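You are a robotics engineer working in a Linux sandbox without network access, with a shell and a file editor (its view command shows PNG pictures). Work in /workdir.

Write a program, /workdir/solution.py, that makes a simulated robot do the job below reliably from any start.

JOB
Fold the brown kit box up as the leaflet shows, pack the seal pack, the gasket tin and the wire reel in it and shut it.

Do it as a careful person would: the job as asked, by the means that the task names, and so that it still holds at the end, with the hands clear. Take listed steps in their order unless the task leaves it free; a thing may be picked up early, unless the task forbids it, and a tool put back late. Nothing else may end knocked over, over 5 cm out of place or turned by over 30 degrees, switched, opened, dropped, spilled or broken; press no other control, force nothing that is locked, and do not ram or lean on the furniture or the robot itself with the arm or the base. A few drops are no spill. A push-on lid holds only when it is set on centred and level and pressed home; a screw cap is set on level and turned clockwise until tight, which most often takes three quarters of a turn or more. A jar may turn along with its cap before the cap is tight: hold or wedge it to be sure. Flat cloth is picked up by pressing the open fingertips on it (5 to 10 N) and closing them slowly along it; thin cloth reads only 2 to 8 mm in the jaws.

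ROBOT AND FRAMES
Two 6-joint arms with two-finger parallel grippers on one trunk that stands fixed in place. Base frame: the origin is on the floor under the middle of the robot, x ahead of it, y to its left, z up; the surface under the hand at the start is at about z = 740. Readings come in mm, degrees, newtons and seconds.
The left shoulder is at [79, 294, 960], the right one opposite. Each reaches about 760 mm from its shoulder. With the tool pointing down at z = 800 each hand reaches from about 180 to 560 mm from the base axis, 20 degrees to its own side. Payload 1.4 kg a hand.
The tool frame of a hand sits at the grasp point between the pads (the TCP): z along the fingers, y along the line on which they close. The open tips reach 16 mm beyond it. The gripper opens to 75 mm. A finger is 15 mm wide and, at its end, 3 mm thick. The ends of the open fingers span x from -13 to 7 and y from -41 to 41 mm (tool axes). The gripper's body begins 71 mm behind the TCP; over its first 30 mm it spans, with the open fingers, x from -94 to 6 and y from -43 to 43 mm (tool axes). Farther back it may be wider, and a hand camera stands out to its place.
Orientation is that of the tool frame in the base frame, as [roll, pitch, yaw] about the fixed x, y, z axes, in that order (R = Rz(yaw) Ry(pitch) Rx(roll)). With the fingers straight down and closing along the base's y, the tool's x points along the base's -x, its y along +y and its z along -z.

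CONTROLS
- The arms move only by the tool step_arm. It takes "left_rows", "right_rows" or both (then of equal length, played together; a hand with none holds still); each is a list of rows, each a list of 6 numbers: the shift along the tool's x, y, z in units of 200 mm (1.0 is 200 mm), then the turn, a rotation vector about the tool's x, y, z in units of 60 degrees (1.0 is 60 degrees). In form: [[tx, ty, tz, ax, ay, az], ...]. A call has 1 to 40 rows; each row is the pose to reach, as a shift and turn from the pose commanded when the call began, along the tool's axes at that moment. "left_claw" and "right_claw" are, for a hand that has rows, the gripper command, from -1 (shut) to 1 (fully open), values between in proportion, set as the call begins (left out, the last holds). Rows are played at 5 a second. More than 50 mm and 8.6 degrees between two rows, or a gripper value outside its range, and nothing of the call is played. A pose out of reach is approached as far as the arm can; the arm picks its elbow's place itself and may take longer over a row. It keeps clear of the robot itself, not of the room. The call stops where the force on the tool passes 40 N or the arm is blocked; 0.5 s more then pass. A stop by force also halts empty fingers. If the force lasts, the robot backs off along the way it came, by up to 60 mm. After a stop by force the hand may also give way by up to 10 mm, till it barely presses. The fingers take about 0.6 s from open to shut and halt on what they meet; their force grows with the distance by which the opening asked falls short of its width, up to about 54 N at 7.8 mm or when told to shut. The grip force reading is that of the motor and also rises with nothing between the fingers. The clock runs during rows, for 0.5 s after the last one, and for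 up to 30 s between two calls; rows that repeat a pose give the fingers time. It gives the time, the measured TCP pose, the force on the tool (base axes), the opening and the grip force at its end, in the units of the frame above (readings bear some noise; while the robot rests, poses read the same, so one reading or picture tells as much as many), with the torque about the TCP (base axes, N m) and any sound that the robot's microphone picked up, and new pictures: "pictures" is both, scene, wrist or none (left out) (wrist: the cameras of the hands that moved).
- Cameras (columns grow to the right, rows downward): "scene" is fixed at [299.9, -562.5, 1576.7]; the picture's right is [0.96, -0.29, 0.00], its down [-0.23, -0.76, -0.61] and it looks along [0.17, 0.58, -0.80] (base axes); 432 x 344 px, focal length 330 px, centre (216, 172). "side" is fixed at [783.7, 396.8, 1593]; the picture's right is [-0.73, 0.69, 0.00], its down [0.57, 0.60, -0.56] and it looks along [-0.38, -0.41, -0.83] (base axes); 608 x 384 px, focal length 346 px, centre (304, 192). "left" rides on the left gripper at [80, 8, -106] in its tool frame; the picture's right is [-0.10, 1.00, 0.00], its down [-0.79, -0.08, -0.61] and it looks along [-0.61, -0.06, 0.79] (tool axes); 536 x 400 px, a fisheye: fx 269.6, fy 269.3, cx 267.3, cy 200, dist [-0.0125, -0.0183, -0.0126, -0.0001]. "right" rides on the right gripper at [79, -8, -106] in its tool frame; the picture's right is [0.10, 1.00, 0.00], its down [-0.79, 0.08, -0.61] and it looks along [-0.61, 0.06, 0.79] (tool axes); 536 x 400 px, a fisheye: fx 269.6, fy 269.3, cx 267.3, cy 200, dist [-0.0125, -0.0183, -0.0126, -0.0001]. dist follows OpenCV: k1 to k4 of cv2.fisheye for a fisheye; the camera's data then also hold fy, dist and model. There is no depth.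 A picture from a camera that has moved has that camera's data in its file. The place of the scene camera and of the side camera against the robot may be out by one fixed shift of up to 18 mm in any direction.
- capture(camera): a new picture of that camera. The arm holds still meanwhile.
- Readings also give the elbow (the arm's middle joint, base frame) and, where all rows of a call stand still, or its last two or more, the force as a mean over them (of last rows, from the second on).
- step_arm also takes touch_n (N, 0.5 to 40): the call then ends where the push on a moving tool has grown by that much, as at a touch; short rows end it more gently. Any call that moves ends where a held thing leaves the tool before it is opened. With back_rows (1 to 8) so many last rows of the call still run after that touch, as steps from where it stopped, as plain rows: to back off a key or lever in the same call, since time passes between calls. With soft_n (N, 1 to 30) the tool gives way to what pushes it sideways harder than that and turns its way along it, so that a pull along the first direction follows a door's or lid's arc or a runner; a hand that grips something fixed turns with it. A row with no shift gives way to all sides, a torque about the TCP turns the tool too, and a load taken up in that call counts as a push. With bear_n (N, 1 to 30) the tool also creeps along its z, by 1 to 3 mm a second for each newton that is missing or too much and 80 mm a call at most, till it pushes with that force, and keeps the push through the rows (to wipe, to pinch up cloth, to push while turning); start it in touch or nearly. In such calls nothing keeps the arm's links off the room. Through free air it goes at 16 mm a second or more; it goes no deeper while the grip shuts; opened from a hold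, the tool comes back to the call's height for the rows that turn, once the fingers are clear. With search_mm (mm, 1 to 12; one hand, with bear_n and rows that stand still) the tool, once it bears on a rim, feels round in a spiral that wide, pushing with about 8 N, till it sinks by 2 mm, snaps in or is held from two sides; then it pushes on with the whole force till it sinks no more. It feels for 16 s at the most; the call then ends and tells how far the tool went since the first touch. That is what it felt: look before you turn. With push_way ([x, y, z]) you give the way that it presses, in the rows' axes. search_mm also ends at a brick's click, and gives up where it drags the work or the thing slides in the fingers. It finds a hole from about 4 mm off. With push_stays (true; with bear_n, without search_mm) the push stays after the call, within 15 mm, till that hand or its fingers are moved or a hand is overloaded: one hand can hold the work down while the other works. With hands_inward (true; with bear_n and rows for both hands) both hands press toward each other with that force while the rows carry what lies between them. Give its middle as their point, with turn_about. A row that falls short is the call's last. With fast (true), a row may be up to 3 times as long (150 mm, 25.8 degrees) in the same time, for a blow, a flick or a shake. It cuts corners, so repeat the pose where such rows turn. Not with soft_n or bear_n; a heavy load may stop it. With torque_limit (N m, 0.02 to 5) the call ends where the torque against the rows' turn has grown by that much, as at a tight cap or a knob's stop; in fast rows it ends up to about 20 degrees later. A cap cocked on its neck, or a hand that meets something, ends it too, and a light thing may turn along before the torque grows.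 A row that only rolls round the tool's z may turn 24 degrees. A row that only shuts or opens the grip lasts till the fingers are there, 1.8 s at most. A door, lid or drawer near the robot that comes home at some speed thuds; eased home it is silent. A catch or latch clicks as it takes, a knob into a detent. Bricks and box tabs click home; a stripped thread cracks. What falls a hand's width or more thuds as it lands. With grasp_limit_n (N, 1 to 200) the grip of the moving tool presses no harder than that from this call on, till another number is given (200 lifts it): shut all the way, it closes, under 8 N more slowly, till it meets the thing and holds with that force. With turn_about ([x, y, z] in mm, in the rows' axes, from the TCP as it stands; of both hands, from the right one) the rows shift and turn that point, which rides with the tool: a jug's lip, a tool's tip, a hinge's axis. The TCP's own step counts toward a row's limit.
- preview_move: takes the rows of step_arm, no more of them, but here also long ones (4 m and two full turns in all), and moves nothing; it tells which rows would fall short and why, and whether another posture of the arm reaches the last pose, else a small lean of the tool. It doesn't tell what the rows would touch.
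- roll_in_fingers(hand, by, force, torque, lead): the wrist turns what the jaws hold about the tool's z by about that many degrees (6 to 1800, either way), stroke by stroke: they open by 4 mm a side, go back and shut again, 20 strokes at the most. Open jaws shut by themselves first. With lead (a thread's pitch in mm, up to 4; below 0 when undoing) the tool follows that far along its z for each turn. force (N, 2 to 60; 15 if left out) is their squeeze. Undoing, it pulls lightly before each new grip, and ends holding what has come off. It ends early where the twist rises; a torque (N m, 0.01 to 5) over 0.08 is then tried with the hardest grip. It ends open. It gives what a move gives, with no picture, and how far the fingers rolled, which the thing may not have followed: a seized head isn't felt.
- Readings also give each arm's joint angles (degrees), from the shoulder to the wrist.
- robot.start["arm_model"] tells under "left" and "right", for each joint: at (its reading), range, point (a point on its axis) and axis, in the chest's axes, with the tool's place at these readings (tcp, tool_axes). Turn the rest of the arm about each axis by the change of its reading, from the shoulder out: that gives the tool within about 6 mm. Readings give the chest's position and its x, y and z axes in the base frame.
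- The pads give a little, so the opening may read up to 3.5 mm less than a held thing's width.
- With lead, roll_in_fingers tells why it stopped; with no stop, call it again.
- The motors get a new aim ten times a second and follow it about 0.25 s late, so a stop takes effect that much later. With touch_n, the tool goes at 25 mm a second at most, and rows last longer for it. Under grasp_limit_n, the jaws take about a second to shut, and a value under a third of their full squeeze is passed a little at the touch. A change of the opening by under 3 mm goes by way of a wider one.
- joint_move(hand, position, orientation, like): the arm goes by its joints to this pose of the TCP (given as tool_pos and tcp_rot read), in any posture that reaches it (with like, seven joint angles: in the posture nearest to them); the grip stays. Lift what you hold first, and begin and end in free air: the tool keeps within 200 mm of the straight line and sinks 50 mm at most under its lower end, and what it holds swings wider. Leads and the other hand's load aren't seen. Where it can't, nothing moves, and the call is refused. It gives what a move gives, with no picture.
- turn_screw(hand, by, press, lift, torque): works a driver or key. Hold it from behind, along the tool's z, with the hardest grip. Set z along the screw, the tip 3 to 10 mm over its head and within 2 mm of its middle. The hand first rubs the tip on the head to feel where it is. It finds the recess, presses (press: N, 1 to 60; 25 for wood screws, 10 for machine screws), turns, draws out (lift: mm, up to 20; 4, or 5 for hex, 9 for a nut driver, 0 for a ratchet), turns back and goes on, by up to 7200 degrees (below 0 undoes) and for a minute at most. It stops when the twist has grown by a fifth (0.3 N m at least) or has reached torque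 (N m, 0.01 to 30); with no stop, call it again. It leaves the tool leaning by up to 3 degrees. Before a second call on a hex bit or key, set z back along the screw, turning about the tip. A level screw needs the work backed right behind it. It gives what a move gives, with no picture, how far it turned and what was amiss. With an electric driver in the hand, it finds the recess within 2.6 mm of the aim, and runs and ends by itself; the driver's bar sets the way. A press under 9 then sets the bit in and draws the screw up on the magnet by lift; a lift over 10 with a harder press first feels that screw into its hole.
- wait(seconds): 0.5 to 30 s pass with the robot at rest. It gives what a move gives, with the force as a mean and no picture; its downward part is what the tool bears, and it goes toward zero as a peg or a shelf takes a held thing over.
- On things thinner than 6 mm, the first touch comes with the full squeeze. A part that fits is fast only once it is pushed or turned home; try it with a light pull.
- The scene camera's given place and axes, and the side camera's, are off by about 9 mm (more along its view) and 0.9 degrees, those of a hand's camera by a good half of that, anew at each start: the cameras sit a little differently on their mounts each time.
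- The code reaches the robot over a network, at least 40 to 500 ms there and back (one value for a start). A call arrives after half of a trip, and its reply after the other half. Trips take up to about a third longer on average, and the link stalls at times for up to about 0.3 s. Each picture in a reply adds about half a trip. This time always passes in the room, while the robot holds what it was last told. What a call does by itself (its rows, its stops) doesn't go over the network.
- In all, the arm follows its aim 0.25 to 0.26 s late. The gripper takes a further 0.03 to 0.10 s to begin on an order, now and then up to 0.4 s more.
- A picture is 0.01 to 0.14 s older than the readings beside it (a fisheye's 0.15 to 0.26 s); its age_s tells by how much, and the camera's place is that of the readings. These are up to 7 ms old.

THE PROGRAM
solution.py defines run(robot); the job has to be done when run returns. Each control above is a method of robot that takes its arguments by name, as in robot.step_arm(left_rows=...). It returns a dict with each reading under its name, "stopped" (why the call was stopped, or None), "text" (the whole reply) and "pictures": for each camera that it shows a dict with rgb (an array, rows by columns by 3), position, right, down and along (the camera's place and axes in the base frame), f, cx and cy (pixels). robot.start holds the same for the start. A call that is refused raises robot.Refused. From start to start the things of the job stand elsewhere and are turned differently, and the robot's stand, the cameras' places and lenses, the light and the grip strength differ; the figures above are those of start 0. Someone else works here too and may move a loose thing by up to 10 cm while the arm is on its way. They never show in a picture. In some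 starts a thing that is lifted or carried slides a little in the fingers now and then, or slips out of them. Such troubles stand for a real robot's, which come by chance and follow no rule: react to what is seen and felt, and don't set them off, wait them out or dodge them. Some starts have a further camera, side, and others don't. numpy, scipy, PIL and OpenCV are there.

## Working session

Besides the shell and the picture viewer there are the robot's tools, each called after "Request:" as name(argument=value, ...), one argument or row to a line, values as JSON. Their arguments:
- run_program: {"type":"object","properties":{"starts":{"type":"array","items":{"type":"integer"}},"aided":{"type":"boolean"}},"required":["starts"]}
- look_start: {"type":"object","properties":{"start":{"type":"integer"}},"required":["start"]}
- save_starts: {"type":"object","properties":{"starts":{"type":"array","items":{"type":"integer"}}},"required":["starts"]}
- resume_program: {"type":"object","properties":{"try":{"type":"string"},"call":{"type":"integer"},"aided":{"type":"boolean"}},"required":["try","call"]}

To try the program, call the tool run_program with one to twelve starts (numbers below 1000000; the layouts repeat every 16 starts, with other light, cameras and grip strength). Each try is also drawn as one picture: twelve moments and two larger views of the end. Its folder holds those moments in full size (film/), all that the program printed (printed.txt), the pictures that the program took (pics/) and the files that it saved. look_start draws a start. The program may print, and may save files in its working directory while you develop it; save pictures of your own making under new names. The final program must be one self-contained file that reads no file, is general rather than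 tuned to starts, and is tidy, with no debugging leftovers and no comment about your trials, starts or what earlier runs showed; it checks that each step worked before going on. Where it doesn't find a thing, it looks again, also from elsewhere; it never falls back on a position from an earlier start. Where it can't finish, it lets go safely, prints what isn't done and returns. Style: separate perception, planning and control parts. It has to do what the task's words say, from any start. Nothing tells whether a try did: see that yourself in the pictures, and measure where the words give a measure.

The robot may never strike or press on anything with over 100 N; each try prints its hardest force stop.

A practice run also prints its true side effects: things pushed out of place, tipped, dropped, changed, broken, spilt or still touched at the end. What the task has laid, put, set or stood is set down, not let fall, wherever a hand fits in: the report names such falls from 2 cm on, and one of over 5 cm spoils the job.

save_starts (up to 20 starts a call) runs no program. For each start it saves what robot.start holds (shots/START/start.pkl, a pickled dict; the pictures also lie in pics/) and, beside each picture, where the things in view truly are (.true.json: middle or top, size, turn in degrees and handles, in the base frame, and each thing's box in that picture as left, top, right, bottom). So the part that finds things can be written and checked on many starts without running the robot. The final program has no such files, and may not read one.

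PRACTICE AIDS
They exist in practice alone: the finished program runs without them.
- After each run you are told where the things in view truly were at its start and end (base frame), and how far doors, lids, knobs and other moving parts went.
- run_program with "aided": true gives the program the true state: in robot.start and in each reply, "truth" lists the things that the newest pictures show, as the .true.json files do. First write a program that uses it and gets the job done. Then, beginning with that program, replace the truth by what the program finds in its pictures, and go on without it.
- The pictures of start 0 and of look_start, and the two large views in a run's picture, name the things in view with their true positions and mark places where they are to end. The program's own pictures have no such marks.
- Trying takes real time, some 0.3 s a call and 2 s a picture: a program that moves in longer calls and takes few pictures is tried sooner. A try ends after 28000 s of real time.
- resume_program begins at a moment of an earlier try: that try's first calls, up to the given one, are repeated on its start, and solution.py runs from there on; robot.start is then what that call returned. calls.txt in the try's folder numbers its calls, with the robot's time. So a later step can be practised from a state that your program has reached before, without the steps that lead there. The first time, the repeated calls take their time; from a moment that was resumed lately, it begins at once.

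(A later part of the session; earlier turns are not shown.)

Request:
run_program(
  starts=[24,37,42,20,30,31,33,38,43,44,45,50],
  aided=true,
)

```text
start 24: the program ran to its end; ended at 1095 s after 470 calls; force stops 0; side effects: none; picture: runs/072_start24/film.png
truly, at the start (base frame, mm): brown kit box middle [412.0, -82.0, 741.0], turned -174.0 degrees; seal pack middle [423.0, 163.0, 750.0], turned 98.0 degrees; brown kit box inside top [412.0, -84.0, 743.0], turned -174.0 degrees; gasket tin middle [561.0, 121.0, 749.0], turned 148.0 degrees; wire reel middle [429.0, -482.0, 749.0], turned -59.0 degrees; brown kit box right back ear middle [313.0, -200.0, 741.0], turned to 0.0 degrees (shut 90.0, open 0.0); brown kit box right side middle [302.0, -95.0, 741.0], turned to 0.0 degrees (shut 90.0, open 0.0); diaphragm middle [420.0, 525.0, 751.0], turned -90.0 degrees; brown kit box back wall middle [424.0, -188.0, 741.0], turned to -0.0 degrees (shut 90.0, open 0.0); brown kit box right lid wing middle [335.0, -303.0, 741.0], turned to 0.0 degrees (shut 90.0, open 0.0); scrap tray middle [480.0, 385.0, 752.0], turned -90.0 degrees; ring nut middle [375.0, 620.0, 748.0], turned -90.0 degrees; brown kit box right front ear middle [290.0, 12.0, 741.0], turned to -0.0 degrees (shut 90.0, open 0.0); brown kit box lid middle [435.0, -288.0, 741.0], turned to 0.0 degrees (shut 90.0, open 0.0); brown kit box front wall middle [400.0, 23.0, 741.0], turned to -0.0 degrees (shut 90.0, open 0.0); brown kit box left back ear middle [534.0, -175.0, 741.0], turned to 0.0 degrees (shut 90.0, open 0.0)
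truly, at the end (base frame, mm): brown kit box middle [418.0, 32.0, 741.0], turned 178.0 degrees; seal pack middle [385.0, 59.0, 753.0], turned 178.0 degrees; brown kit box inside top [418.0, 30.0, 743.0], turned 178.0 degrees; gasket tin middle [456.0, 58.0, 752.0], turned 144.0 degrees; wire reel middle [430.0, -7.0, 752.0], turned -4.0 degrees; brown kit box wall top middle [421.0, 110.0, 791.0], turned to 77.7 degrees (shut 90.0, open 0.0); brown kit box front wall middle [421.0, 114.0, 766.0], turned to 89.6 degrees (shut 90.0, open 0.0); brown kit box inner wall middle [420.0, 107.0, 768.0], turned to 101.3 degrees (shut 90.0, open 0.0); brown kit box left front ear middle [478.0, 108.0, 766.0], turned to 89.6 degrees (shut 90.0, open 0.0); brown kit box lid flap middle [420.0, 102.0, 764.0], turned to 85.1 degrees (shut 90.0, open 0.0); brown kit box right front ear middle [363.0, 112.0, 766.0], turned to 89.6 degrees (shut 90.0, open 0.0); brown kit box lid middle [418.0, 25.0, 787.0], turned to 94.7 degrees (shut 90.0, open 0.0); brown kit box back wall middle [415.0, -51.0, 766.0], turned to 87.7 degrees (shut 90.0, open 0.0); brown kit box left lid wing middle [499.0, 25.0, 768.0], turned to 92.5 degrees (shut 90.0, open 0.0); brown kit box left side middle [505.0, 29.0, 766.0], turned to 89.7 degrees (shut 90.0, open 0.0); brown kit box right back ear middle [356.0, -44.0, 766.0], turned to 90.3 degrees (shut 90.0, open 0.0)
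truly, parts that move: brown kit box right back ear turns from 90 (shut) to 0 (open) degrees: 0 at the start, -2.4 to 154.9 on the way, 90.3 at the end; brown kit box right side turns from 90 (shut) to 0 (open) degrees: 0 at the start, 0 to 135.6 on the way, 88.6 at the end; brown kit box back wall turns from 90 (shut) to 0 (open) degrees: -0 at the start, -3 to 90.5 on the way, 87.7 at the end; brown kit box right lid wing turns from 90 (shut) to 0 (open) degrees: 0 at the start, 0 to 153.7 on the way, 90.7 at the end; brown kit box right front ear turns from 90 (shut) to 0 (open) degrees: -0 at the start, -2.4 to 147.2 on the way, 89.6 at the end; brown kit box lid turns from 90 (shut) to 0 (open) degrees: 0 at the start, 0 to 94.9 on the way, 94.7 at the end; brown kit box front wall turns from 90 (shut) to 0 (open) degrees: -0 at the start, -0.1 to 94.6 on the way, 89.6 at the end; brown kit box left back ear turns from 90 (shut) to 0 (open) degrees: 0 at the start, -2.6 to 155.5 on the way, 90.3 at the end
reached 13

start 37: the program ran to its end; ended at 1202 s after 575 calls; force stops 0; side effects: none; picture: runs/072_start37/film.png
truly, at the start (base frame, mm): brown kit box middle [474.0, -52.0, 741.0], turned 157.0 degrees; seal pack middle [512.0, 242.0, 750.0], turned 68.0 degrees; brown kit box inside top [473.0, -53.0, 743.0], turned 157.0 degrees; gasket tin middle [400.0, 180.0, 749.0], turned 57.0 degrees; wire reel middle [448.0, -413.0, 749.0], turned -43.0 degrees; brown kit box right front ear middle [414.0, 91.0, 741.0], turned to -0.0 degrees (shut 90.0, open 0.0); brown kit box right back ear middle [330.0, -105.0, 741.0], turned to 0.0 degrees (shut 90.0, open 0.0); brown kit box right lid wing middle [298.0, -205.0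, 741.0], turned to 0.0 degrees (shut 90.0, open 0.0); brown kit box back wall middle [432.0, -150.0, 741.0], turned to -0.0 degrees (shut 90.0, open 0.0); brown kit box right side middle [372.0, -8.0, 741.0], turned to -0.0 degrees (shut 90.0, open 0.0); brown kit box lid middle [392.0, -242.0, 741.0], turned to -0.0 degrees (shut 90.0, open 0.0); brown kit box inner wall middle [538.0, 97.0, 741.0], turned to -0.0 degrees (shut 90.0, open 0.0); brown kit box wall top middle [527.0, 71.0, 741.0], turned to -0.0 degrees (shut 90.0, open 0.0); brown kit box front wall middle [516.0, 46.0, 741.0], turned to -0.0 degrees (shut 90.0, open 0.0); brown kit box lid flap middle [354.0, -331.0, 741.0], turned to 0.0 degrees (shut 90.0, open 0.0); brown kit box left lid wing middle [483.0, -285.0, 741.0], turned to 0.0 degrees (shut 90.0, open 0.0)
truly, at the end (base frame, mm): brown kit box middle [459.0, 38.0, 741.0], turned 173.0 degrees; seal pack middle [432.0, 65.0, 753.0], turned 173.0 degrees; brown kit box inside top [459.0, 36.0, 743.0], turned 173.0 degrees; gasket tin middle [500.0, 64.0, 752.0], turned 127.0 degrees; wire reel middle [466.0, -5.0, 752.0], turned -32.0 degrees; brown kit box wall top middle [469.0, 116.0, 791.0], turned to 78.8 degrees (shut 90.0, open 0.0); brown kit box front wall middle [469.0, 119.0, 766.0], turned to 89.5 degrees (shut 90.0, open 0.0); brown kit box inner wall middle [468.0, 112.0, 768.0], turned to 100.2 degrees (shut 90.0, open 0.0); brown kit box lid flap middle [468.0, 108.0, 765.0], turned to 85.3 degrees (shut 90.0, open 0.0); brown kit box left front ear middle [526.0, 108.0, 766.0], turned to 89.6 degrees (shut 90.0, open 0.0); brown kit box right front ear middle [412.0, 123.0, 766.0], turned to 89.6 degrees (shut 90.0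, open 0.0); brown kit box lid middle [458.0, 31.0, 788.0], turned to 94.5 degrees (shut 90.0, open 0.0); brown kit box back wall middle [448.0, -44.0, 766.0], turned to 87.6 degrees (shut 90.0, open 0.0); brown kit box left lid wing middle [539.0, 23.0, 769.0], turned to 92.5 degrees (shut 90.0, open 0.0); brown kit box left side middle [545.0, 27.0, 766.0], turned to 89.7 degrees (shut 90.0, open 0.0); brown kit box right back ear middle [390.0, -32.0, 766.0], turned to 90.0 degrees (shut 90.0, open 0.0)
truly, parts that move: brown kit box right front ear turns from 90 (shut) to 0 (open) degrees: -0 at the start, -1.8 to 146.7 on the way, 89.6 at the end; brown kit box right back ear turns from 90 (shut) to 0 (open) degrees: 0 at the start, -1.8 to 155 on the way, 90 at the end; brown kit box right lid wing turns from 90 (shut) to 0 (open) degrees: 0 at the start, 0 to 154.4 on the way, 90.9 at the end; brown kit box back wall turns from 90 (shut) to 0 (open) degrees: -0 at the start, -2.3 to 90.5 on the way, 87.6 at the end; brown kit box right side turns from 90 (shut) to 0 (open) degrees: -0 at the start, -0.1 to 135.2 on the way, 88.7 at the end; brown kit box lid turns from 90 (shut) to 0 (open) degrees: -0 at the start, -0.1 to 94.5 on the way, 94.5 at the end; brown kit box inner wall turns from 90 (shut) to 0 (open) degrees: -0 at the start, -0 to 122 on the way, 100.2 at the end; brown kit box wall top turns from 90 (shut) to 0 (open) degrees: -0 at the start, -0 to 81 on the way, 78.8 at the end
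reached 13

start 42: the program ran to its end; ended at 1039 s after 452 calls; force stops 0; side effects: none; picture: runs/072_start42/film.png
truly, at the start (base frame, mm): brown kit box middle [475.0, 85.0, 741.0], turned -162.0 degrees; seal pack middle [419.0, 399.0, 750.0], turned 20.0 degrees; brown kit box inside top [476.0, 83.0, 743.0], turned -162.0 degrees; gasket tin middle [544.0, 319.0, 749.0], turned 176.0 degrees; wire reel middle [525.0, -344.0, 749.0], turned -146.0 degrees; brown kit box right back ear middle [402.0, -50.0, 741.0], turned to 0.0 degrees (shut 90.0, open 0.0); brown kit box right lid wing middle [443.0, -146.0, 741.0], turned to 0.0 degrees (shut 90.0, open 0.0); brown kit box right side middle [369.0, 51.0, 741.0], turned to 0.0 degrees (shut 90.0, open 0.0); brown kit box back wall middle [508.0, -16.0, 741.0], turned to -0.0 degrees (shut 90.0, open 0.0); brown kit box lid middle [538.0, -113.0, 741.0], turned to 0.0 degrees (shut 90.0, open 0.0); brown kit box right front ear middle [336.0, 153.0, 741.0], turned to -0.0 degrees (shut 90.0, open 0.0); brown kit box lid flap middle [568.0, -204.0, 741.0], turned to 0.0 degrees (shut 90.0, open 0.0); diaphragm middle [470.0, 625.0, 751.0], turned -90.0 degrees; brown kit box front wall middle [442.0, 186.0, 741.0], turned to -0.0 degrees (shut 90.0, open 0.0); ring nut middle [425.0, 720.0, 748.0], turned -90.0 degrees; brown kit box left back ear middle [613.0, 18.0, 741.0], turned to 0.0 degrees (shut 90.0, open 0.0)
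truly, at the end (base frame, mm): brown kit box middle [466.0, 0.0, 741.0], turned 176.0 degrees; brown kit box inside top [466.0, -2.0, 743.0], turned 176.0 degrees; gasket tin middle [508.0, 28.0, 752.0], turned 33.0 degrees; wire reel middle [475.0, -41.0, 752.0], turned 31.0 degrees; brown kit box wall top middle [471.0, 78.0, 791.0], turned to 79.0 degrees (shut 90.0, open 0.0); brown kit box front wall middle [471.0, 81.0, 766.0], turned to 89.5 degrees (shut 90.0, open 0.0); brown kit box inner wall middle [471.0, 74.0, 768.0], turned to 100.0 degrees (shut 90.0, open 0.0); brown kit box left front ear middle [528.0, 74.0, 766.0], turned to 89.6 degrees (shut 90.0, open 0.0); brown kit box lid flap middle [470.0, 70.0, 764.0], turned to 85.0 degrees (shut 90.0, open 0.0); brown kit box right front ear middle [414.0, 82.0, 766.0], turned to 89.6 degrees (shut 90.0, open 0.0); brown kit box lid middle [465.0, -7.0, 787.0], turned to 94.8 degrees (shut 90.0, open 0.0); brown kit box left lid wing middle [547.0, -10.0, 768.0], turned to 92.0 degrees (shut 90.0, open 0.0); brown kit box left side middle [552.0, -6.0, 766.0], turned to 89.7 degrees (shut 90.0, open 0.0); brown kit box back wall middle [461.0, -83.0, 766.0], turned to 87.6 degrees (shut 90.0, open 0.0); brown kit box right back ear middle [402.0, -74.0, 766.0], turned to 90.3 degrees (shut 90.0, open 0.0); brown kit box left back ear middle [520.0, -82.0, 766.0], turned to 90.4 degrees (shut 90.0, open 0.0)
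truly, parts that move: brown kit box right back ear turns from 90 (shut) to 0 (open) degrees: 0 at the start, -5.2 to 155.2 on the way, 90.3 at the end; brown kit box right lid wing turns from 90 (shut) to 0 (open) degrees: 0 at the start, 0 to 154.1 on the way, 91 at the end; brown kit box right side turns from 90 (shut) to 0 (open) degrees: 0 at the start, 0 to 137.1 on the way, 88.7 at the end; brown kit box back wall turns from 90 (shut) to 0 (open) degrees: -0 at the start, -1.2 to 90.5 on the way, 87.6 at the end; brown kit box lid turns from 90 (shut) to 0 (open) degrees: 0 at the start, 0 to 94.8 on the way, 94.8 at the end; brown kit box right front ear turns from 90 (shut) to 0 (open) degrees: -0 at the start, -5.2 to 148.1 on the way, 89.6 at the end; brown kit box lid flap turns from 90 (shut) to 0 (open) degrees: 0 at the start, -16.6 to 112.8 on the way, 85 at the end; brown kit box front wall turns from 90 (shut) to 0 (open) degrees: -0 at the start, -0.8 to 92.8 on the way, 89.5 at the end
reached 13

start 20: the program ran to its end; ended at 997 s after 468 calls; force stops 1, the hardest at 40 N; side effects: none; picture: runs/072_start20/film.png
truly, at the start (base frame, mm): brown kit box middle [385.0, 93.0, 741.0], turned -169.0 degrees; seal pack middle [265.0, 358.0, 750.0], turned 80.0 degrees; brown kit box inside top [385.0, 91.0, 743.0], turned -169.0 degrees; gasket tin middle [521.0, 286.0, 749.0], turned 124.0 degrees; wire reel middle [289.0, -296.0, 749.0], turned 158.0 degrees; brown kit box right back ear middle [295.0, -31.0, 741.0], turned to 0.0 degrees (shut 90.0, open 0.0); brown kit box inner wall middle [355.0, 252.0, 741.0], turned to 0.0 degrees (shut 90.0, open 0.0); brown kit box wall top middle [360.0, 225.0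, 741.0], turned to -0.0 degrees (shut 90.0, open 0.0); brown kit box right side middle [276.0, 73.0, 741.0], turned to 0.0 degrees (shut 90.0, open 0.0); brown kit box right front ear middle [256.0, 178.0, 741.0], turned to -0.0 degrees (shut 90.0, open 0.0); brown kit box front wall middle [365.0, 198.0, 741.0], turned to -0.0 degrees (shut 90.0, open 0.0); brown kit box right lid wing middle [325.0, -132.0, 741.0], turned to 0.0 degrees (shut 90.0, open 0.0); brown kit box back wall middle [405.0, -11.0, 741.0], turned to -0.0 degrees (shut 90.0, open 0.0); brown kit box lid middle [423.0, -111.0, 741.0], turned to 0.0 degrees (shut 90.0, open 0.0); brown kit box left front ear middle [474.0, 219.0, 741.0], turned to -0.0 degrees (shut 90.0, open 0.0); brown kit box left back ear middle [514.0, 10.0, 741.0], turned to 0.0 degrees (shut 90.0, open 0.0)
truly, at the end (base frame, mm): brown kit box middle [419.0, 28.0, 741.0], turned 177.0 degrees; seal pack middle [382.0, 56.0, 753.0], turned -1.0 degrees; brown kit box inside top [419.0, 26.0, 743.0], turned 177.0 degrees; gasket tin middle [458.0, 60.0, 752.0], turned 118.0 degrees; wire reel middle [428.0, -7.0, 752.0], turned -95.0 degrees; brown kit box wall top middle [423.0, 106.0, 791.0], turned to 75.8 degrees (shut 90.0, open 0.0); brown kit box front wall middle [423.0, 110.0, 766.0], turned to 89.6 degrees (shut 90.0, open 0.0); brown kit box inner wall middle [422.0, 103.0, 768.0], turned to 103.1 degrees (shut 90.0, open 0.0); brown kit box left front ear middle [480.0, 104.0, 766.0], turned to 89.6 degrees (shut 90.0, open 0.0); brown kit box lid flap middle [422.0, 98.0, 765.0], turned to 85.2 degrees (shut 90.0, open 0.0); brown kit box right front ear middle [365.0, 109.0, 766.0], turned to 89.6 degrees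 (shut 90.0, open 0.0); brown kit box lid middle [419.0, 21.0, 788.0], turned to 94.6 degrees (shut 90.0, open 0.0); brown kit box left lid wing middle [500.0, 20.0, 769.0], turned to 93.3 degrees (shut 90.0, open 0.0); brown kit box left side middle [506.0, 24.0, 766.0], turned to 89.8 degrees (shut 90.0, open 0.0); brown kit box back wall middle [415.0, -55.0, 766.0], turned to 87.6 degrees (shut 90.0, open 0.0); brown kit box right back ear middle [356.0, -48.0, 766.0], turned to 89.6 degrees (shut 90.0, open 0.0)
truly, parts that move: brown kit box right back ear turns from 90 (shut) to 0 (open) degrees: 0 at the start, -7.1 to 153.4 on the way, 89.6 at the end; brown kit box inner wall turns from 90 (shut) to 0 (open) degrees: 0 at the start, 0 to 119.8 on the way, 103.1 at the end; brown kit box wall top turns from 90 (shut) to 0 (open) degrees: -0 at the start, -0 to 79.5 on the way, 75.8 at the end; brown kit box right side turns from 90 (shut) to 0 (open) degrees: 0 at the start, 0 to 138 on the way, 88.6 at the end; brown kit box right front ear turns from 90 (shut) to 0 (open) degrees: -0 at the start, -7.1 to 146.4 on the way, 89.6 at the end; brown kit box front wall turns from 90 (shut) to 0 (open) degrees: -0 at the start, -1.5 to 92.7 on the way, 89.6 at the end; brown kit box right lid wing turns from 90 (shut) to 0 (open) degrees: 0 at the start, 0 to 154 on the way, 91.4 at the end; brown kit box back wall turns from 90 (shut) to 0 (open) degrees: -0 at the start, -4.8 to 90.5 on the way, 87.6 at the end
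reached 13

start 30: the program ran to its end; ended at 1219 s after 512 calls; force stops 0; side effects: none; picture: runs/072_start30/film.png
truly, at the start (base frame, mm): brown kit box middle [472.0, -63.0, 741.0], turned 157.0 degrees; seal pack middle [557.0, 231.0, 750.0], turned -156.0 degrees; brown kit box inside top [471.0, -64.0, 743.0], turned 157.0 degrees; gasket tin middle [431.0, 255.0, 749.0], turned -125.0 degrees; wire reel middle [315.0, -421.0, 749.0], turned 131.0 degrees; brown kit box right back ear middle [328.0, -116.0, 741.0], turned to 0.0 degrees (shut 90.0, open 0.0); brown kit box right lid wing middle [296.0, -217.0, 741.0], turned to 0.0 degrees (shut 90.0, open 0.0); brown kit box right side middle [369.0, -19.0, 741.0], turned to 0.0 degrees (shut 90.0, open 0.0); brown kit box right front ear middle [411.0, 80.0, 741.0], turned to -0.0 degrees (shut 90.0, open 0.0); brown kit box back wall middle [430.0, -160.0, 741.0], turned to -0.0 degrees (shut 90.0, open 0.0); brown kit box lid middle [391.0, -253.0, 741.0], turned to 0.0 degrees (shut 90.0, open 0.0); brown kit box lid flap middle [353.0, -342.0, 741.0], turned to 0.0 degrees (shut 90.0, open 0.0); brown kit box front wall middle [513.0, 35.0, 741.0], turned to -0.0 degrees (shut 90.0, open 0.0); brown kit box left lid wing middle [482.0, -296.0, 741.0], turned to 0.0 degrees (shut 90.0, open 0.0); brown kit box left back ear middle [532.0, -203.0, 741.0], turned to 0.0 degrees (shut 90.0, open 0.0); brown kit box wall top middle [524.0, 61.0, 741.0], turned to -0.0 degrees (shut 90.0, open 0.0)
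truly, at the end (base frame, mm): brown kit box middle [413.0, 42.0, 741.0], turned 179.0 degrees; seal pack middle [381.0, 68.0, 753.0], turned 179.0 degrees; brown kit box inside top [413.0, 40.0, 743.0], turned 179.0 degrees; gasket tin middle [448.0, 71.0, 752.0], turned 54.0 degrees; brown kit box wall top middle [414.0, 120.0, 791.0], turned to 78.6 degrees (shut 90.0, open 0.0); brown kit box inner wall middle [414.0, 116.0, 768.0], turned to 100.4 degrees (shut 90.0, open 0.0); brown kit box front wall middle [414.0, 123.0, 766.0], turned to 89.5 degrees (shut 90.0, open 0.0); brown kit box left front ear middle [471.0, 119.0, 766.0], turned to 89.6 degrees (shut 90.0, open 0.0); brown kit box lid flap middle [414.0, 112.0, 764.0], turned to 85.2 degrees (shut 90.0, open 0.0); brown kit box lid middle [413.0, 35.0, 787.0], turned to 94.6 degrees (shut 90.0, open 0.0); brown kit box right front ear middle [356.0, 121.0, 766.0], turned to 89.6 degrees (shut 90.0, open 0.0); brown kit box left lid wing middle [494.0, 36.0, 769.0], turned to 91.9 degrees (shut 90.0, open 0.0); brown kit box left side middle [499.0, 40.0, 766.0], turned to 89.7 degrees (shut 90.0, open 0.0); brown kit box right back ear middle [353.0, -36.0, 766.0], turned to 89.9 degrees (shut 90.0, open 0.0); brown kit box back wall middle [412.0, -41.0, 766.0], turned to 87.6 degrees (shut 90.0, open 0.0); brown kit box right lid wing middle [330.0, 38.0, 768.0], turned to 87.9 degrees (shut 90.0, open 0.0)
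truly, parts that move: brown kit box right back ear turns from 90 (shut) to 0 (open) degrees: 0 at the start, -6.3 to 155.8 on the way, 89.9 at the end; brown kit box right lid wing turns from 90 (shut) to 0 (open) degrees: 0 at the start, 0 to 145.5 on the way, 87.9 at the end; brown kit box right side turns from 90 (shut) to 0 (open) degrees: 0 at the start, 0 to 137.6 on the way, 88.7 at the end; brown kit box right front ear turns from 90 (shut) to 0 (open) degrees: -0 at the start, -6.3 to 143.1 on the way, 89.6 at the end; brown kit box back wall turns from 90 (shut) to 0 (open) degrees: -0 at the start, -3.9 to 90.5 on the way, 87.6 at the end; brown kit box lid turns from 90 (shut) to 0 (open) degrees: 0 at the start, 0 to 94.7 on the way, 94.6 at the end; brown kit box lid flap turns from 90 (shut) to 0 (open) degrees: 0 at the start, -14 to 114 on the way, 85.2 at the end; brown kit box front wall turns from 90 (shut) to 0 (open) degrees: -0 at the start, -1.7 to 92.8 on the way, 89.5 at the end
reached 13

start 31: the program ran to its end; ended at 918 s after 393 calls; force stops 0; side effects: none; picture: runs/072_start31/film.png
truly, at the start (base frame, mm): brown kit box middle [343.0, 107.0, 741.0], turned 165.0 degrees; seal pack middle [313.0, 372.0, 750.0], turned 19.0 degrees; brown kit box inside top [343.0, 106.0, 743.0], turned 165.0 degrees; gasket tin middle [515.0, 379.0, 749.0], turned -76.0 degrees; wire reel middle [254.0, -435.0, 749.0], turned -21.0 degrees; brown kit box back wall middle [316.0, 4.0, 741.0], turned to -0.0 degrees (shut 90.0, open 0.0); brown kit box lid middle [290.0, -93.0, 741.0], turned to 0.0 degrees (shut 90.0, open 0.0); brown kit box right back ear middle [209.0, 33.0, 741.0], turned to 0.0 degrees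 (shut 90.0, open 0.0); brown kit box right lid wing middle [192.0, -70.0, 741.0], turned to 0.0 degrees (shut 90.0, open 0.0); brown kit box left lid wing middle [387.0, -122.0, 741.0], turned to 0.0 degrees (shut 90.0, open 0.0); brown kit box left back ear middle [423.0, -23.0, 741.0], turned to 0.0 degrees (shut 90.0, open 0.0); brown kit box right side middle [236.0, 136.0, 741.0], turned to 0.0 degrees (shut 90.0, open 0.0); brown kit box lid flap middle [265.0, -186.0, 741.0], turned to 0.0 degrees (shut 90.0, open 0.0); brown kit box left side middle [451.0, 79.0, 741.0], turned to 0.0 degrees (shut 90.0, open 0.0); brown kit box right front ear middle [263.0, 240.0, 741.0], turned to -0.0 degrees (shut 90.0, open 0.0); brown kit box inner wall middle [385.0, 263.0, 741.0], turned to -0.0 degrees (shut 90.0, open 0.0)
truly, at the end (base frame, mm): brown kit box middle [414.0, 24.0, 741.0], turned 174.0 degrees; seal pack middle [385.0, 52.0, 753.0], turned -6.0 degrees; brown kit box inside top [414.0, 22.0, 743.0], turned 174.0 degrees; wire reel middle [424.0, -17.0, 752.0], turned -107.0 degrees; brown kit box wall top middle [422.0, 102.0, 791.0], turned to 80.6 degrees (shut 90.0, open 0.0); brown kit box front wall middle [423.0, 106.0, 766.0], turned to 89.5 degrees (shut 90.0, open 0.0); brown kit box inner wall middle [422.0, 98.0, 767.0], turned to 98.5 degrees (shut 90.0, open 0.0); brown kit box left front ear middle [479.0, 96.0, 766.0], turned to 89.6 degrees (shut 90.0, open 0.0); brown kit box lid flap middle [421.0, 94.0, 765.0], turned to 85.2 degrees (shut 90.0, open 0.0); brown kit box right front ear middle [365.0, 108.0, 766.0], turned to 89.6 degrees (shut 90.0, open 0.0); brown kit box lid middle [414.0, 17.0, 788.0], turned to 94.6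 degrees (shut 90.0, open 0.0); brown kit box left lid wing middle [495.0, 11.0, 769.0], turned to 92.0 degrees (shut 90.0, open 0.0); brown kit box left side middle [501.0, 16.0, 766.0], turned to 89.7 degrees (shut 90.0, open 0.0); brown kit box back wall middle [406.0, -58.0, 766.0], turned to 87.6 degrees (shut 90.0, open 0.0); brown kit box right lid wing middle [333.0, 28.0, 769.0], turned to 90.7 degrees (shut 90.0, open 0.0); brown kit box left back ear middle [466.0, -60.0, 766.0], turned to 89.7 degrees (shut 90.0, open 0.0)
truly, parts that move: brown kit box back wall turns from 90 (shut) to 0 (open) degrees: -0 at the start, -0.9 to 90.5 on the way, 87.6 at the end; brown kit box lid turns from 90 (shut) to 0 (open) degrees: 0 at the start, 0 to 94.8 on the way, 94.6 at the end; brown kit box right back ear turns from 90 (shut) to 0 (open) degrees: 0 at the start, -5.1 to 154 on the way, 89.8 at the end; brown kit box right lid wing turns from 90 (shut) to 0 (open) degrees: 0 at the start, 0 to 153.9 on the way, 90.7 at the end; brown kit box left lid wing turns from 90 (shut) to 0 (open) degrees: 0 at the start, 0 to 155.4 on the way, 92 at the end; brown kit box left back ear turns from 90 (shut) to 0 (open) degrees: 0 at the start, -2.8 to 154.8 on the way, 89.7 at the end; brown kit box right side turns from 90 (shut) to 0 (open) degrees: 0 at the start, 0 to 137 on the way, 88.7 at the end; brown kit box lid flap turns from 90 (shut) to 0 (open) degrees: 0 at the start, -15.4 to 113.8 on the way, 85.2 at the end
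reached 13

start 33: the program ran to its end; ended at 1118 s after 449 calls; force stops 0; side effects: none; picture: runs/072_start33/film.png
truly, at the start (base frame, mm): brown kit box middle [488.0, -76.0, 741.0], turned 176.0 degrees; seal pack middle [503.0, 232.0, 750.0], turned 154.0 degrees; brown kit box inside top [488.0, -78.0, 743.0], turned 176.0 degrees; gasket tin middle [624.0, 199.0, 749.0], turned 80.0 degrees; wire reel middle [545.0, -496.0, 749.0], turned -138.0 degrees; brown kit box right back ear middle [369.0, -174.0, 741.0], turned to 0.0 degrees (shut 90.0, open 0.0); brown kit box right lid wing middle [372.0, -279.0, 741.0], turned to 0.0 degrees (shut 90.0, open 0.0); brown kit box right side middle [377.0, -68.0, 741.0], turned to 0.0 degrees (shut 90.0, open 0.0); brown kit box back wall middle [480.0, -182.0, 741.0], turned to -0.0 degrees (shut 90.0, open 0.0); brown kit box lid middle [473.0, -283.0, 741.0], turned to 0.0 degrees (shut 90.0, open 0.0); brown kit box right front ear middle [385.0, 39.0, 741.0], turned to -0.0 degrees (shut 90.0, open 0.0); brown kit box lid flap middle [466.0, -379.0, 741.0], turned to 0.0 degrees (shut 90.0, open 0.0); brown kit box left back ear middle [591.0, -190.0, 741.0], turned to 0.0 degrees (shut 90.0, open 0.0); brown kit box left lid wing middle [573.0, -293.0, 741.0], turned to 0.0 degrees (shut 90.0, open 0.0); brown kit box front wall middle [495.0, 30.0, 741.0], turned to -0.0 degrees (shut 90.0, open 0.0); brown kit box left side middle [599.0, -84.0, 741.0], turned to 0.0 degrees (shut 90.0, open 0.0)
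truly, at the end (base frame, mm): brown kit box middle [462.0, 31.0, 741.0], turned 177.0 degrees; seal pack middle [429.0, 59.0, 753.0], turned 180.0 degrees; brown kit box inside top [461.0, 29.0, 743.0], turned 177.0 degrees; gasket tin middle [501.0, 60.0, 752.0], turned 179.0 degrees; wire reel middle [474.0, -11.0, 752.0], turned 98.0 degrees; brown kit box wall top middle [466.0, 109.0, 791.0], turned to 76.3 degrees (shut 90.0, open 0.0); brown kit box inner wall middle [466.0, 105.0, 768.0], turned to 102.6 degrees (shut 90.0, open 0.0); brown kit box front wall middle [466.0, 112.0, 766.0], turned to 89.6 degrees (shut 90.0, open 0.0); brown kit box left front ear middle [523.0, 105.0, 766.0], turned to 89.6 degrees (shut 90.0, open 0.0); brown kit box lid flap middle [466.0, 101.0, 764.0], turned to 85.1 degrees (shut 90.0, open 0.0); brown kit box right front ear middle [409.0, 112.0, 766.0], turned to 89.6 degrees (shut 90.0, open 0.0); brown kit box lid middle [461.0, 24.0, 787.0], turned to 94.7 degrees (shut 90.0, open 0.0); brown kit box left lid wing middle [542.0, 21.0, 768.0], turned to 92.3 degrees (shut 90.0, open 0.0); brown kit box left side middle [548.0, 25.0, 766.0], turned to 89.7 degrees (shut 90.0, open 0.0); brown kit box back wall middle [457.0, -52.0, 766.0], turned to 87.7 degrees (shut 90.0, open 0.0); brown kit box right back ear middle [398.0, -44.0, 766.0], turned to 90.5 degrees (shut 90.0, open 0.0)
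truly, parts that move: brown kit box right back ear turns from 90 (shut) to 0 (open) degrees: 0 at the start, -5 to 152.8 on the way, 90.5 at the end; brown kit box right lid wing turns from 90 (shut) to 0 (open) degrees: 0 at the start, 0 to 150.7 on the way, 89.2 at the end; brown kit box right side turns from 90 (shut) to 0 (open) degrees: 0 at the start, 0 to 137 on the way, 88.6 at the end; brown kit box back wall turns from 90 (shut) to 0 (open) degrees: -0 at the start, -1.6 to 90.5 on the way, 87.7 at the end; brown kit box lid turns from 90 (shut) to 0 (open) degrees: 0 at the start, 0 to 94.7 on the way, 94.7 at the end; brown kit box right front ear turns from 90 (shut) to 0 (open) degrees: -0 at the start, -5 to 147.7 on the way, 89.6 at the end; brown kit box lid flap turns from 90 (shut) to 0 (open) degrees: 0 at the start, -15.6 to 113.5 on the way, 85.1 at the end; brown kit box left back ear turns from 90 (shut) to 0 (open) degrees: 0 at the start, -2 to 156.1 on the way, 90.5 at the end
reached 13

start 38: the program ran to its end; ended at 941 s after 426 calls; force stops 0; side effects: none; picture: runs/072_start38/film.png
truly, at the start (base frame, mm): brown kit box middle [422.0, -48.0, 741.0], turned -167.0 degrees; seal pack middle [296.0, 268.0, 750.0], turned -109.0 degrees; brown kit box inside top [423.0, -50.0, 743.0], turned -167.0 degrees; gasket tin middle [499.0, 295.0, 749.0], turned 12.0 degrees; wire reel middle [388.0, -380.0, 749.0], turned 29.0 degrees; brown kit box right side middle [314.0, -74.0, 741.0], turned to 0.0 degrees (shut 90.0, open 0.0); brown kit box right back ear middle [339.0, -177.0, 741.0], turned to 0.0 degrees (shut 90.0, open 0.0); brown kit box inner wall middle [385.0, 109.0, 741.0], turned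 to 0.0 degrees (shut 90.0, open 0.0); brown kit box wall top middle [391.0, 82.0, 741.0], turned to -0.0 degrees (shut 90.0, open 0.0); brown kit box right front ear middle [289.0, 30.0, 741.0], turned to -0.0 degrees (shut 90.0, open 0.0); brown kit box front wall middle [398.0, 55.0, 741.0], turned to -0.0 degrees (shut 90.0, open 0.0); brown kit box back wall middle [447.0, -152.0, 741.0], turned to -0.0 degrees (shut 90.0, open 0.0); brown kit box right lid wing middle [373.0, -276.0, 741.0], turned to 0.0 degrees (shut 90.0, open 0.0); brown kit box left front ear middle [505.0, 82.0, 741.0], turned to -0.0 degrees (shut 90.0, open 0.0); brown kit box lid middle [471.0, -250.0, 741.0], turned to 0.0 degrees (shut 90.0, open 0.0); brown kit box left side middle [530.0, -22.0, 741.0], turned to 0.0 degrees (shut 90.0, open 0.0)
truly, at the end (base frame, mm): brown kit box middle [421.0, 29.0, 741.0], turned 176.0 degrees; seal pack middle [388.0, 58.0, 753.0], turned 178.0 degrees; brown kit box inside top [421.0, 27.0, 743.0], turned 176.0 degrees; gasket tin middle [459.0, 58.0, 752.0], turned -49.0 degrees; wire reel middle [430.0, -12.0, 752.0], turned -152.0 degrees; brown kit box wall top middle [426.0, 107.0, 791.0], turned to 78.0 degrees (shut 90.0, open 0.0); brown kit box inner wall middle [426.0, 103.0, 768.0], turned to 101.0 degrees (shut 90.0, open 0.0); brown kit box front wall middle [426.0, 110.0, 766.0], turned to 89.6 degrees (shut 90.0, open 0.0); brown kit box left front ear middle [483.0, 103.0, 766.0], turned to 89.6 degrees (shut 90.0, open 0.0); brown kit box lid flap middle [426.0, 99.0, 764.0], turned to 85.5 degrees (shut 90.0, open 0.0); brown kit box right front ear middle [369.0, 111.0, 766.0], turned to 89.6 degrees (shut 90.0, open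 0.0); brown kit box lid middle [421.0, 22.0, 787.0], turned to 94.4 degrees (shut 90.0, open 0.0); brown kit box left lid wing middle [502.0, 19.0, 768.0], turned to 92.7 degrees (shut 90.0, open 0.0); brown kit box left side middle [508.0, 23.0, 766.0], turned to 89.7 degrees (shut 90.0, open 0.0); brown kit box right back ear middle [357.0, -45.0, 766.0], turned to 91.0 degrees (shut 90.0, open 0.0); brown kit box back wall middle [416.0, -54.0, 766.0], turned to 87.9 degrees (shut 90.0, open 0.0)
truly, parts that move: brown kit box right side turns from 90 (shut) to 0 (open) degrees: 0 at the start, 0 to 136.3 on the way, 88.6 at the end; brown kit box right back ear turns from 90 (shut) to 0 (open) degrees: 0 at the start, -3.7 to 154.7 on the way, 91 at the end; brown kit box inner wall turns from 90 (shut) to 0 (open) degrees: 0 at the start, 0 to 111.2 on the way, 101 at the end; brown kit box wall top turns from 90 (shut) to 0 (open) degrees: -0 at the start, -0 to 79.9 on the way, 78 at the end; brown kit box right front ear turns from 90 (shut) to 0 (open) degrees: -0 at the start, -3.7 to 146.1 on the way, 89.6 at the end; brown kit box front wall turns from 90 (shut) to 0 (open) degrees: -0 at the start, -0.9 to 93 on the way, 89.6 at the end; brown kit box back wall turns from 90 (shut) to 0 (open) degrees: -0 at the start, -0.4 to 90.5 on the way, 87.9 at the end; brown kit box right lid wing turns from 90 (shut) to 0 (open) degrees: 0 at the start, 0 to 154 on the way, 90.9 at the end
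reached 13

start 43: the program ran to its end; ended at 1097 s after 529 calls; force stops 0; side effects: none; picture: runs/072_start43/film.png
truly, at the start (base frame, mm): brown kit box middle [325.0, -53.0, 741.0], turned -160.0 degrees; seal pack middle [272.0, 235.0, 750.0], turned 14.0 degrees; brown kit box inside top [325.0, -54.0, 743.0], turned -160.0 degrees; gasket tin middle [443.0, 264.0, 749.0], turned -27.0 degrees; wire reel middle [350.0, -468.0, 749.0], turned 81.0 degrees; brown kit box inner wall middle [269.0, 99.0, 741.0], turned to 0.0 degrees (shut 90.0, open 0.0); brown kit box wall top middle [278.0, 73.0, 741.0], turned to -0.0 degrees (shut 90.0, open 0.0); brown kit box front wall middle [288.0, 47.0, 741.0], turned to -0.0 degrees (shut 90.0, open 0.0); brown kit box left front ear middle [392.0, 86.0, 741.0], turned to -0.0 degrees (shut 90.0, open 0.0); brown kit box right back ear middle [257.0, -190.0, 741.0], turned to 0.0 degrees (shut 90.0, open 0.0); brown kit box back wall middle [361.0, -153.0, 741.0], turned to -0.0 degrees (shut 90.0, open 0.0); brown kit box right side middle [220.0, -91.0, 741.0], turned to 0.0 degrees (shut 90.0, open 0.0); brown kit box right front ear middle [183.0, 10.0, 741.0], turned to -0.0 degrees (shut 90.0, open 0.0); brown kit box right lid wing middle [302.0, -285.0, 741.0], turned to 0.0 degrees (shut 90.0, open 0.0); brown kit box lid middle [396.0, -247.0, 741.0], turned to 0.0 degrees (shut 90.0, open 0.0); brown kit box left side middle [429.0, -15.0, 741.0], turned to 0.0 degrees (shut 90.0, open 0.0)
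truly, at the end (base frame, mm): brown kit box middle [412.0, 38.0, 741.0], turned 176.0 degrees; seal pack middle [384.0, 69.0, 753.0], turned -3.0 degrees; brown kit box inside top [412.0, 37.0, 743.0], turned 176.0 degrees; gasket tin middle [452.0, 68.0, 752.0], turned -52.0 degrees; wire reel middle [422.0, 3.0, 752.0], turned 137.0 degrees; brown kit box wall top middle [417.0, 117.0, 791.0], turned to 78.1 degrees (shut 90.0, open 0.0); brown kit box inner wall middle [417.0, 113.0, 768.0], turned to 100.8 degrees (shut 90.0, open 0.0); brown kit box front wall middle [417.0, 120.0, 766.0], turned to 89.6 degrees (shut 90.0, open 0.0); brown kit box left front ear middle [474.0, 113.0, 766.0], turned to 89.6 degrees (shut 90.0, open 0.0); brown kit box right front ear middle [360.0, 120.0, 766.0], turned to 89.6 degrees (shut 90.0, open 0.0); brown kit box lid middle [411.0, 32.0, 787.0], turned to 94.7 degrees (shut 90.0, open 0.0); brown kit box left lid wing middle [493.0, 29.0, 768.0], turned to 91.5 degrees (shut 90.0, open 0.0); brown kit box left side middle [498.0, 33.0, 766.0], turned to 89.7 degrees (shut 90.0, open 0.0); brown kit box back wall middle [406.0, -44.0, 766.0], turned to 87.7 degrees (shut 90.0, open 0.0); brown kit box right back ear middle [348.0, -35.0, 766.0], turned to 90.8 degrees (shut 90.0, open 0.0); brown kit box right lid wing middle [329.0, 39.0, 768.0], turned to 88.6 degrees (shut 90.0, open 0.0)
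truly, parts that move: brown kit box inner wall turns from 90 (shut) to 0 (open) degrees: 0 at the start, 0 to 120.3 on the way, 100.8 at the end; brown kit box wall top turns from 90 (shut) to 0 (open) degrees: -0 at the start, -0 to 79.9 on the way, 78.1 at the end; brown kit box front wall turns from 90 (shut) to 0 (open) degrees: -0 at the start, -0.1 to 92.9 on the way, 89.6 at the end; brown kit box left front ear turns from 90 (shut) to 0 (open) degrees: -0 at the start, -3.7 to 147.7 on the way, 89.6 at the end; brown kit box right back ear turns from 90 (shut) to 0 (open) degrees: 0 at the start, -3.8 to 155.8 on the way, 90.8 at the end; brown kit box back wall turns from 90 (shut) to 0 (open) degrees: -0 at the start, -0.9 to 90.5 on the way, 87.7 at the end; brown kit box right side turns from 90 (shut) to 0 (open) degrees: 0 at the start, 0 to 136.4 on the way, 89.7 at the end; brown kit box right front ear turns from 90 (shut) to 0 (open) degrees: -0 at the start, -3.8 to 146.4 on the way, 89.6 at the end
reached 13

start 44: the program ran to its end; ended at 936 s after 408 calls; force stops 0; side effects: none; picture: runs/072_start44/film.png
truly, at the start (base frame, mm): brown kit box middle [424.0, 27.0, 741.0], turned -175.0 degrees; seal pack middle [353.0, 302.0, 750.0], turned 137.0 degrees; brown kit box inside top [425.0, 25.0, 743.0], turned -175.0 degrees; gasket tin middle [560.0, 323.0, 749.0], turned 17.0 degrees; wire reel middle [328.0, -395.0, 749.0], turned -145.0 degrees; brown kit box right back ear middle [322.0, -88.0, 741.0], turned to 0.0 degrees (shut 90.0, open 0.0); brown kit box right side middle [314.0, 18.0, 741.0], turned to 0.0 degrees (shut 90.0, open 0.0); brown kit box right lid wing middle [341.0, -191.0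, 741.0], turned to 0.0 degrees (shut 90.0, open 0.0); diaphragm middle [370.0, 575.0, 751.0], turned -90.0 degrees; brown kit box back wall middle [433.0, -79.0, 741.0], turned to -0.0 degrees (shut 90.0, open 0.0); scrap tray middle [430.0, 435.0, 752.0], turned -90.0 degrees; brown kit box right front ear middle [305.0, 125.0, 741.0], turned to -0.0 degrees (shut 90.0, open 0.0); ring nut middle [325.0, 670.0, 748.0], turned -90.0 degrees; brown kit box lid middle [441.0, -180.0, 741.0], turned to 0.0 degrees (shut 90.0, open 0.0); brown kit box front wall middle [416.0, 133.0, 741.0], turned to -0.0 degrees (shut 90.0, open 0.0); brown kit box wall top middle [413.0, 161.0, 741.0], turned to -0.0 degrees (shut 90.0, open 0.0)
truly, at the end (base frame, mm): brown kit box middle [430.0, 33.0, 741.0], turned 179.0 degrees; seal pack middle [397.0, 61.0, 753.0], turned 179.0 degrees; brown kit box inside top [430.0, 32.0, 743.0], turned 179.0 degrees; wire reel middle [441.0, -8.0, 752.0], turned 113.0 degrees; brown kit box wall top middle [432.0, 112.0, 791.0], turned to 80.8 degrees (shut 90.0, open 0.0); brown kit box front wall middle [432.0, 115.0, 766.0], turned to 89.5 degrees (shut 90.0, open 0.0); brown kit box left front ear middle [490.0, 110.0, 766.0], turned to 89.6 degrees (shut 90.0, open 0.0); brown kit box inner wall middle [432.0, 108.0, 767.0], turned to 98.6 degrees (shut 90.0, open 0.0); brown kit box lid flap middle [432.0, 104.0, 764.0], turned to 84.7 degrees (shut 90.0, open 0.0); brown kit box right front ear middle [375.0, 113.0, 766.0], turned to 89.6 degrees (shut 90.0, open 0.0); brown kit box lid middle [430.0, 26.0, 787.0], turned to 94.6 degrees (shut 90.0, open 0.0); brown kit box left lid wing middle [511.0, 27.0, 768.0], turned to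 92.9 degrees (shut 90.0, open 0.0); brown kit box left side middle [517.0, 31.0, 766.0], turned to 89.7 degrees (shut 90.0, open 0.0); brown kit box back wall middle [428.0, -49.0, 766.0], turned to 87.7 degrees (shut 90.0, open 0.0); brown kit box right back ear middle [369.0, -43.0, 766.0], turned to 90.0 degrees (shut 90.0, open 0.0); brown kit box left back ear middle [487.0, -46.0, 766.0], turned to 90.4 degrees (shut 90.0, open 0.0)
truly, parts that move: brown kit box right back ear turns from 90 (shut) to 0 (open) degrees: 0 at the start, -7 to 153.4 on the way, 90 at the end; brown kit box right side turns from 90 (shut) to 0 (open) degrees: 0 at the start, 0 to 138 on the way, 88.7 at the end; brown kit box right lid wing turns from 90 (shut) to 0 (open) degrees: 0 at the start, 0 to 154.1 on the way, 90.9 at the end; brown kit box back wall turns from 90 (shut) to 0 (open) degrees: -0 at the start, -1.6 to 90.5 on the way, 87.7 at the end; brown kit box right front ear turns from 90 (shut) to 0 (open) degrees: -0 at the start, -7.1 to 146.7 on the way, 89.6 at the end; brown kit box lid turns from 90 (shut) to 0 (open) degrees: 0 at the start, -0.1 to 94.6 on the way, 94.6 at the end; brown kit box front wall turns from 90 (shut) to 0 (open) degrees: -0 at the start, -0.4 to 92.8 on the way, 89.5 at the end; brown kit box wall top turns from 90 (shut) to 0 (open) degrees: -0 at the start, -0 to 93.1 on the way, 80.8 at the end
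reached 13

start 45: the program ran to its end; ended at 1074 s after 416 calls; force stops 0; side effects: none; picture: runs/072_start45/film.png
truly, at the start (base frame, mm): brown kit box middle [422.0, 47.0, 741.0], turned 166.0 degrees; seal pack middle [370.0, 352.0, 750.0], turned 1.0 degrees; brown kit box inside top [421.0, 45.0, 743.0], turned 166.0 degrees; gasket tin middle [512.0, 305.0, 749.0], turned 82.0 degrees; wire reel middle [478.0, -500.0, 749.0], turned -43.0 degrees; brown kit box right lid wing middle [273.0, -133.0, 741.0], turned to 0.0 degrees (shut 90.0, open 0.0); brown kit box lid middle [372.0, -154.0, 741.0], turned to -0.0 degrees (shut 90.0, open 0.0); brown kit box right front ear middle [340.0, 178.0, 741.0], turned to -0.0 degrees (shut 90.0, open 0.0); brown kit box right back ear middle [289.0, -29.0, 741.0], turned to 0.0 degrees (shut 90.0, open 0.0); brown kit box back wall middle [396.0, -56.0, 741.0], turned to -0.0 degrees (shut 90.0, open 0.0); brown kit box right side middle [314.0, 74.0, 741.0], turned to -0.0 degrees (shut 90.0, open 0.0); brown kit box lid flap middle [349.0, -248.0, 741.0], turned to 0.0 degrees (shut 90.0, open 0.0); brown kit box left lid wing middle [469.0, -182.0, 741.0], turned to 0.0 degrees (shut 90.0, open 0.0); brown kit box front wall middle [447.0, 150.0, 741.0], turned to -0.0 degrees (shut 90.0, open 0.0); brown kit box wall top middle [454.0, 177.0, 741.0], turned to -0.0 degrees (shut 90.0, open 0.0); brown kit box inner wall middle [461.0, 204.0, 741.0], turned to -0.0 degrees (shut 90.0, open 0.0)
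truly, at the end (base frame, mm): brown kit box middle [437.0, 38.0, 741.0], turned 176.0 degrees; seal pack middle [402.0, 67.0, 753.0], turned -5.0 degrees; brown kit box inside top [437.0, 36.0, 743.0], turned 176.0 degrees; gasket tin middle [477.0, 67.0, 752.0], turned 19.0 degrees; brown kit box wall top middle [443.0, 116.0, 791.0], turned to 79.7 degrees (shut 90.0, open 0.0); brown kit box front wall middle [443.0, 120.0, 766.0], turned to 89.5 degrees (shut 90.0, open 0.0); brown kit box inner wall middle [443.0, 112.0, 768.0], turned to 99.3 degrees (shut 90.0, open 0.0); brown kit box left front ear middle [500.0, 112.0, 766.0], turned to 89.6 degrees (shut 90.0, open 0.0); brown kit box lid flap middle [442.0, 108.0, 765.0], turned to 85.2 degrees (shut 90.0, open 0.0); brown kit box right front ear middle [386.0, 120.0, 766.0], turned to 89.6 degrees (shut 90.0, open 0.0); brown kit box lid middle [436.0, 31.0, 788.0], turned to 94.6 degrees (shut 90.0, open 0.0); brown kit box left side middle [523.0, 32.0, 766.0], turned to 89.7 degrees (shut 90.0, open 0.0); brown kit box back wall middle [431.0, -44.0, 766.0], turned to 87.6 degrees (shut 90.0, open 0.0); brown kit box right back ear middle [372.0, -36.0, 766.0], turned to 89.8 degrees (shut 90.0, open 0.0); brown kit box left back ear middle [490.0, -44.0, 766.0], turned to 89.9 degrees (shut 90.0, open 0.0); brown kit box right lid wing middle [355.0, 39.0, 769.0], turned to 91.7 degrees (shut 90.0, open 0.0)
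truly, parts that move: brown kit box right lid wing turns from 90 (shut) to 0 (open) degrees: 0 at the start, 0 to 155.5 on the way, 91.7 at the end; brown kit box lid turns from 90 (shut) to 0 (open) degrees: -0 at the start, -0 to 94.6 on the way, 94.6 at the end; brown kit box right front ear turns from 90 (shut) to 0 (open) degrees: -0 at the start, -3.4 to 147.1 on the way, 89.6 at the end; brown kit box right back ear turns from 90 (shut) to 0 (open) degrees: 0 at the start, -3.4 to 153.3 on the way, 89.8 at the end; brown kit box back wall turns from 90 (shut) to 0 (open) degrees: -0 at the start, -1.9 to 90.5 on the way, 87.6 at the end; brown kit box right side turns from 90 (shut) to 0 (open) degrees: -0 at the start, -0 to 136.2 on the way, 88.7 at the end; brown kit box lid flap turns from 90 (shut) to 0 (open) degrees: 0 at the start, -16.1 to 112.9 on the way, 85.2 at the end; brown kit box left lid wing turns from 90 (shut) to 0 (open) degrees: 0 at the start, 0 to 153.7 on the way, 91.1 at the end
reached 13

start 50: the program ran to its end; ended at 966 s after 436 calls; force stops 0; side effects: none; picture: runs/072_start50/film.png
truly, at the start (base frame, mm): brown kit box middle [366.0, 74.0, 741.0], turned 158.0 degrees; seal pack middle [246.0, 334.0, 750.0], turned 58.0 degrees; brown kit box inside top [365.0, 72.0, 743.0], turned 158.0 degrees; gasket tin middle [487.0, 304.0, 749.0], turned 85.0 degrees; wire reel middle [268.0, -343.0, 749.0], turned 75.0 degrees; brown kit box right front ear middle [304.0, 215.0, 741.0], turned to -0.0 degrees (shut 90.0, open 0.0); brown kit box back wall middle [326.0, -25.0, 741.0], turned to -0.0 degrees (shut 90.0, open 0.0); brown kit box right back ear middle [223.0, 18.0, 741.0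], turned to 0.0 degrees (shut 90.0, open 0.0); brown kit box lid middle [287.0, -118.0, 741.0], turned to -0.0 degrees (shut 90.0, open 0.0); brown kit box front wall middle [406.0, 172.0, 741.0], turned to -0.0 degrees (shut 90.0, open 0.0); brown kit box wall top middle [417.0, 198.0, 741.0], turned to -0.0 degrees (shut 90.0, open 0.0); brown kit box right lid wing middle [193.0, -83.0, 741.0], turned to 0.0 degrees (shut 90.0, open 0.0); brown kit box inner wall middle [427.0, 223.0, 741.0], turned to -0.0 degrees (shut 90.0, open 0.0); brown kit box right side middle [263.0, 116.0, 741.0], turned to 0.0 degrees (shut 90.0, open 0.0); brown kit box left back ear middle [429.0, -66.0, 741.0], turned to 0.0 degrees (shut 90.0, open 0.0); brown kit box left lid wing middle [380.0, -159.0, 741.0], turned to 0.0 degrees (shut 90.0, open 0.0)
truly, at the end (base frame, mm): brown kit box middle [409.0, 25.0, 741.0], turned 177.0 degrees; seal pack middle [377.0, 53.0, 753.0], turned -3.0 degrees; brown kit box inside top [409.0, 23.0, 743.0], turned 177.0 degrees; gasket tin middle [452.0, 56.0, 752.0], turned -179.0 degrees; wire reel middle [420.0, -15.0, 752.0], turned 69.0 degrees; brown kit box wall top middle [414.0, 103.0, 791.0], turned to 78.4 degrees (shut 90.0, open 0.0); brown kit box front wall middle [414.0, 107.0, 766.0], turned to 89.5 degrees (shut 90.0, open 0.0); brown kit box inner wall middle [414.0, 100.0, 768.0], turned to 100.6 degrees (shut 90.0, open 0.0); brown kit box left front ear middle [471.0, 100.0, 766.0], turned to 89.6 degrees (shut 90.0, open 0.0); brown kit box lid flap middle [413.0, 95.0, 764.0], turned to 85.1 degrees (shut 90.0, open 0.0); brown kit box right front ear middle [357.0, 107.0, 766.0], turned to 89.6 degrees (shut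 90.0, open 0.0); brown kit box lid middle [409.0, 18.0, 787.0], turned to 94.7 degrees (shut 90.0, open 0.0); brown kit box left lid wing middle [491.0, 15.0, 768.0], turned to 90.2 degrees (shut 90.0, open 0.0); brown kit box left side middle [496.0, 20.0, 766.0], turned to 89.7 degrees (shut 90.0, open 0.0); brown kit box back wall middle [404.0, -58.0, 766.0], turned to 87.6 degrees (shut 90.0, open 0.0); brown kit box right back ear middle [346.0, -50.0, 766.0], turned to 90.0 degrees (shut 90.0, open 0.0)
truly, parts that move: brown kit box right front ear turns from 90 (shut) to 0 (open) degrees: -0 at the start, -4.6 to 147 on the way, 89.6 at the end; brown kit box back wall turns from 90 (shut) to 0 (open) degrees: -0 at the start, -3.9 to 90.5 on the way, 87.6 at the end; brown kit box right back ear turns from 90 (shut) to 0 (open) degrees: 0 at the start, -4.6 to 155.1 on the way, 90 at the end; brown kit box lid turns from 90 (shut) to 0 (open) degrees: -0 at the start, -0 to 94.7 on the way, 94.7 at the end; brown kit box front wall turns from 90 (shut) to 0 (open) degrees: -0 at the start, -0.1 to 93 on the way, 89.5 at the end; brown kit box wall top turns from 90 (shut) to 0 (open) degrees: -0 at the start, -0 to 80.2 on the way, 78.4 at the end; brown kit box right lid wing turns from 90 (shut) to 0 (open) degrees: 0 at the start, 0 to 155.6 on the way, 91.5 at the end; brown kit box inner wall turns from 90 (shut) to 0 (open) degrees: -0 at the start, -0 to 110.5 on the way, 100.6 at the end
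reached 13
```

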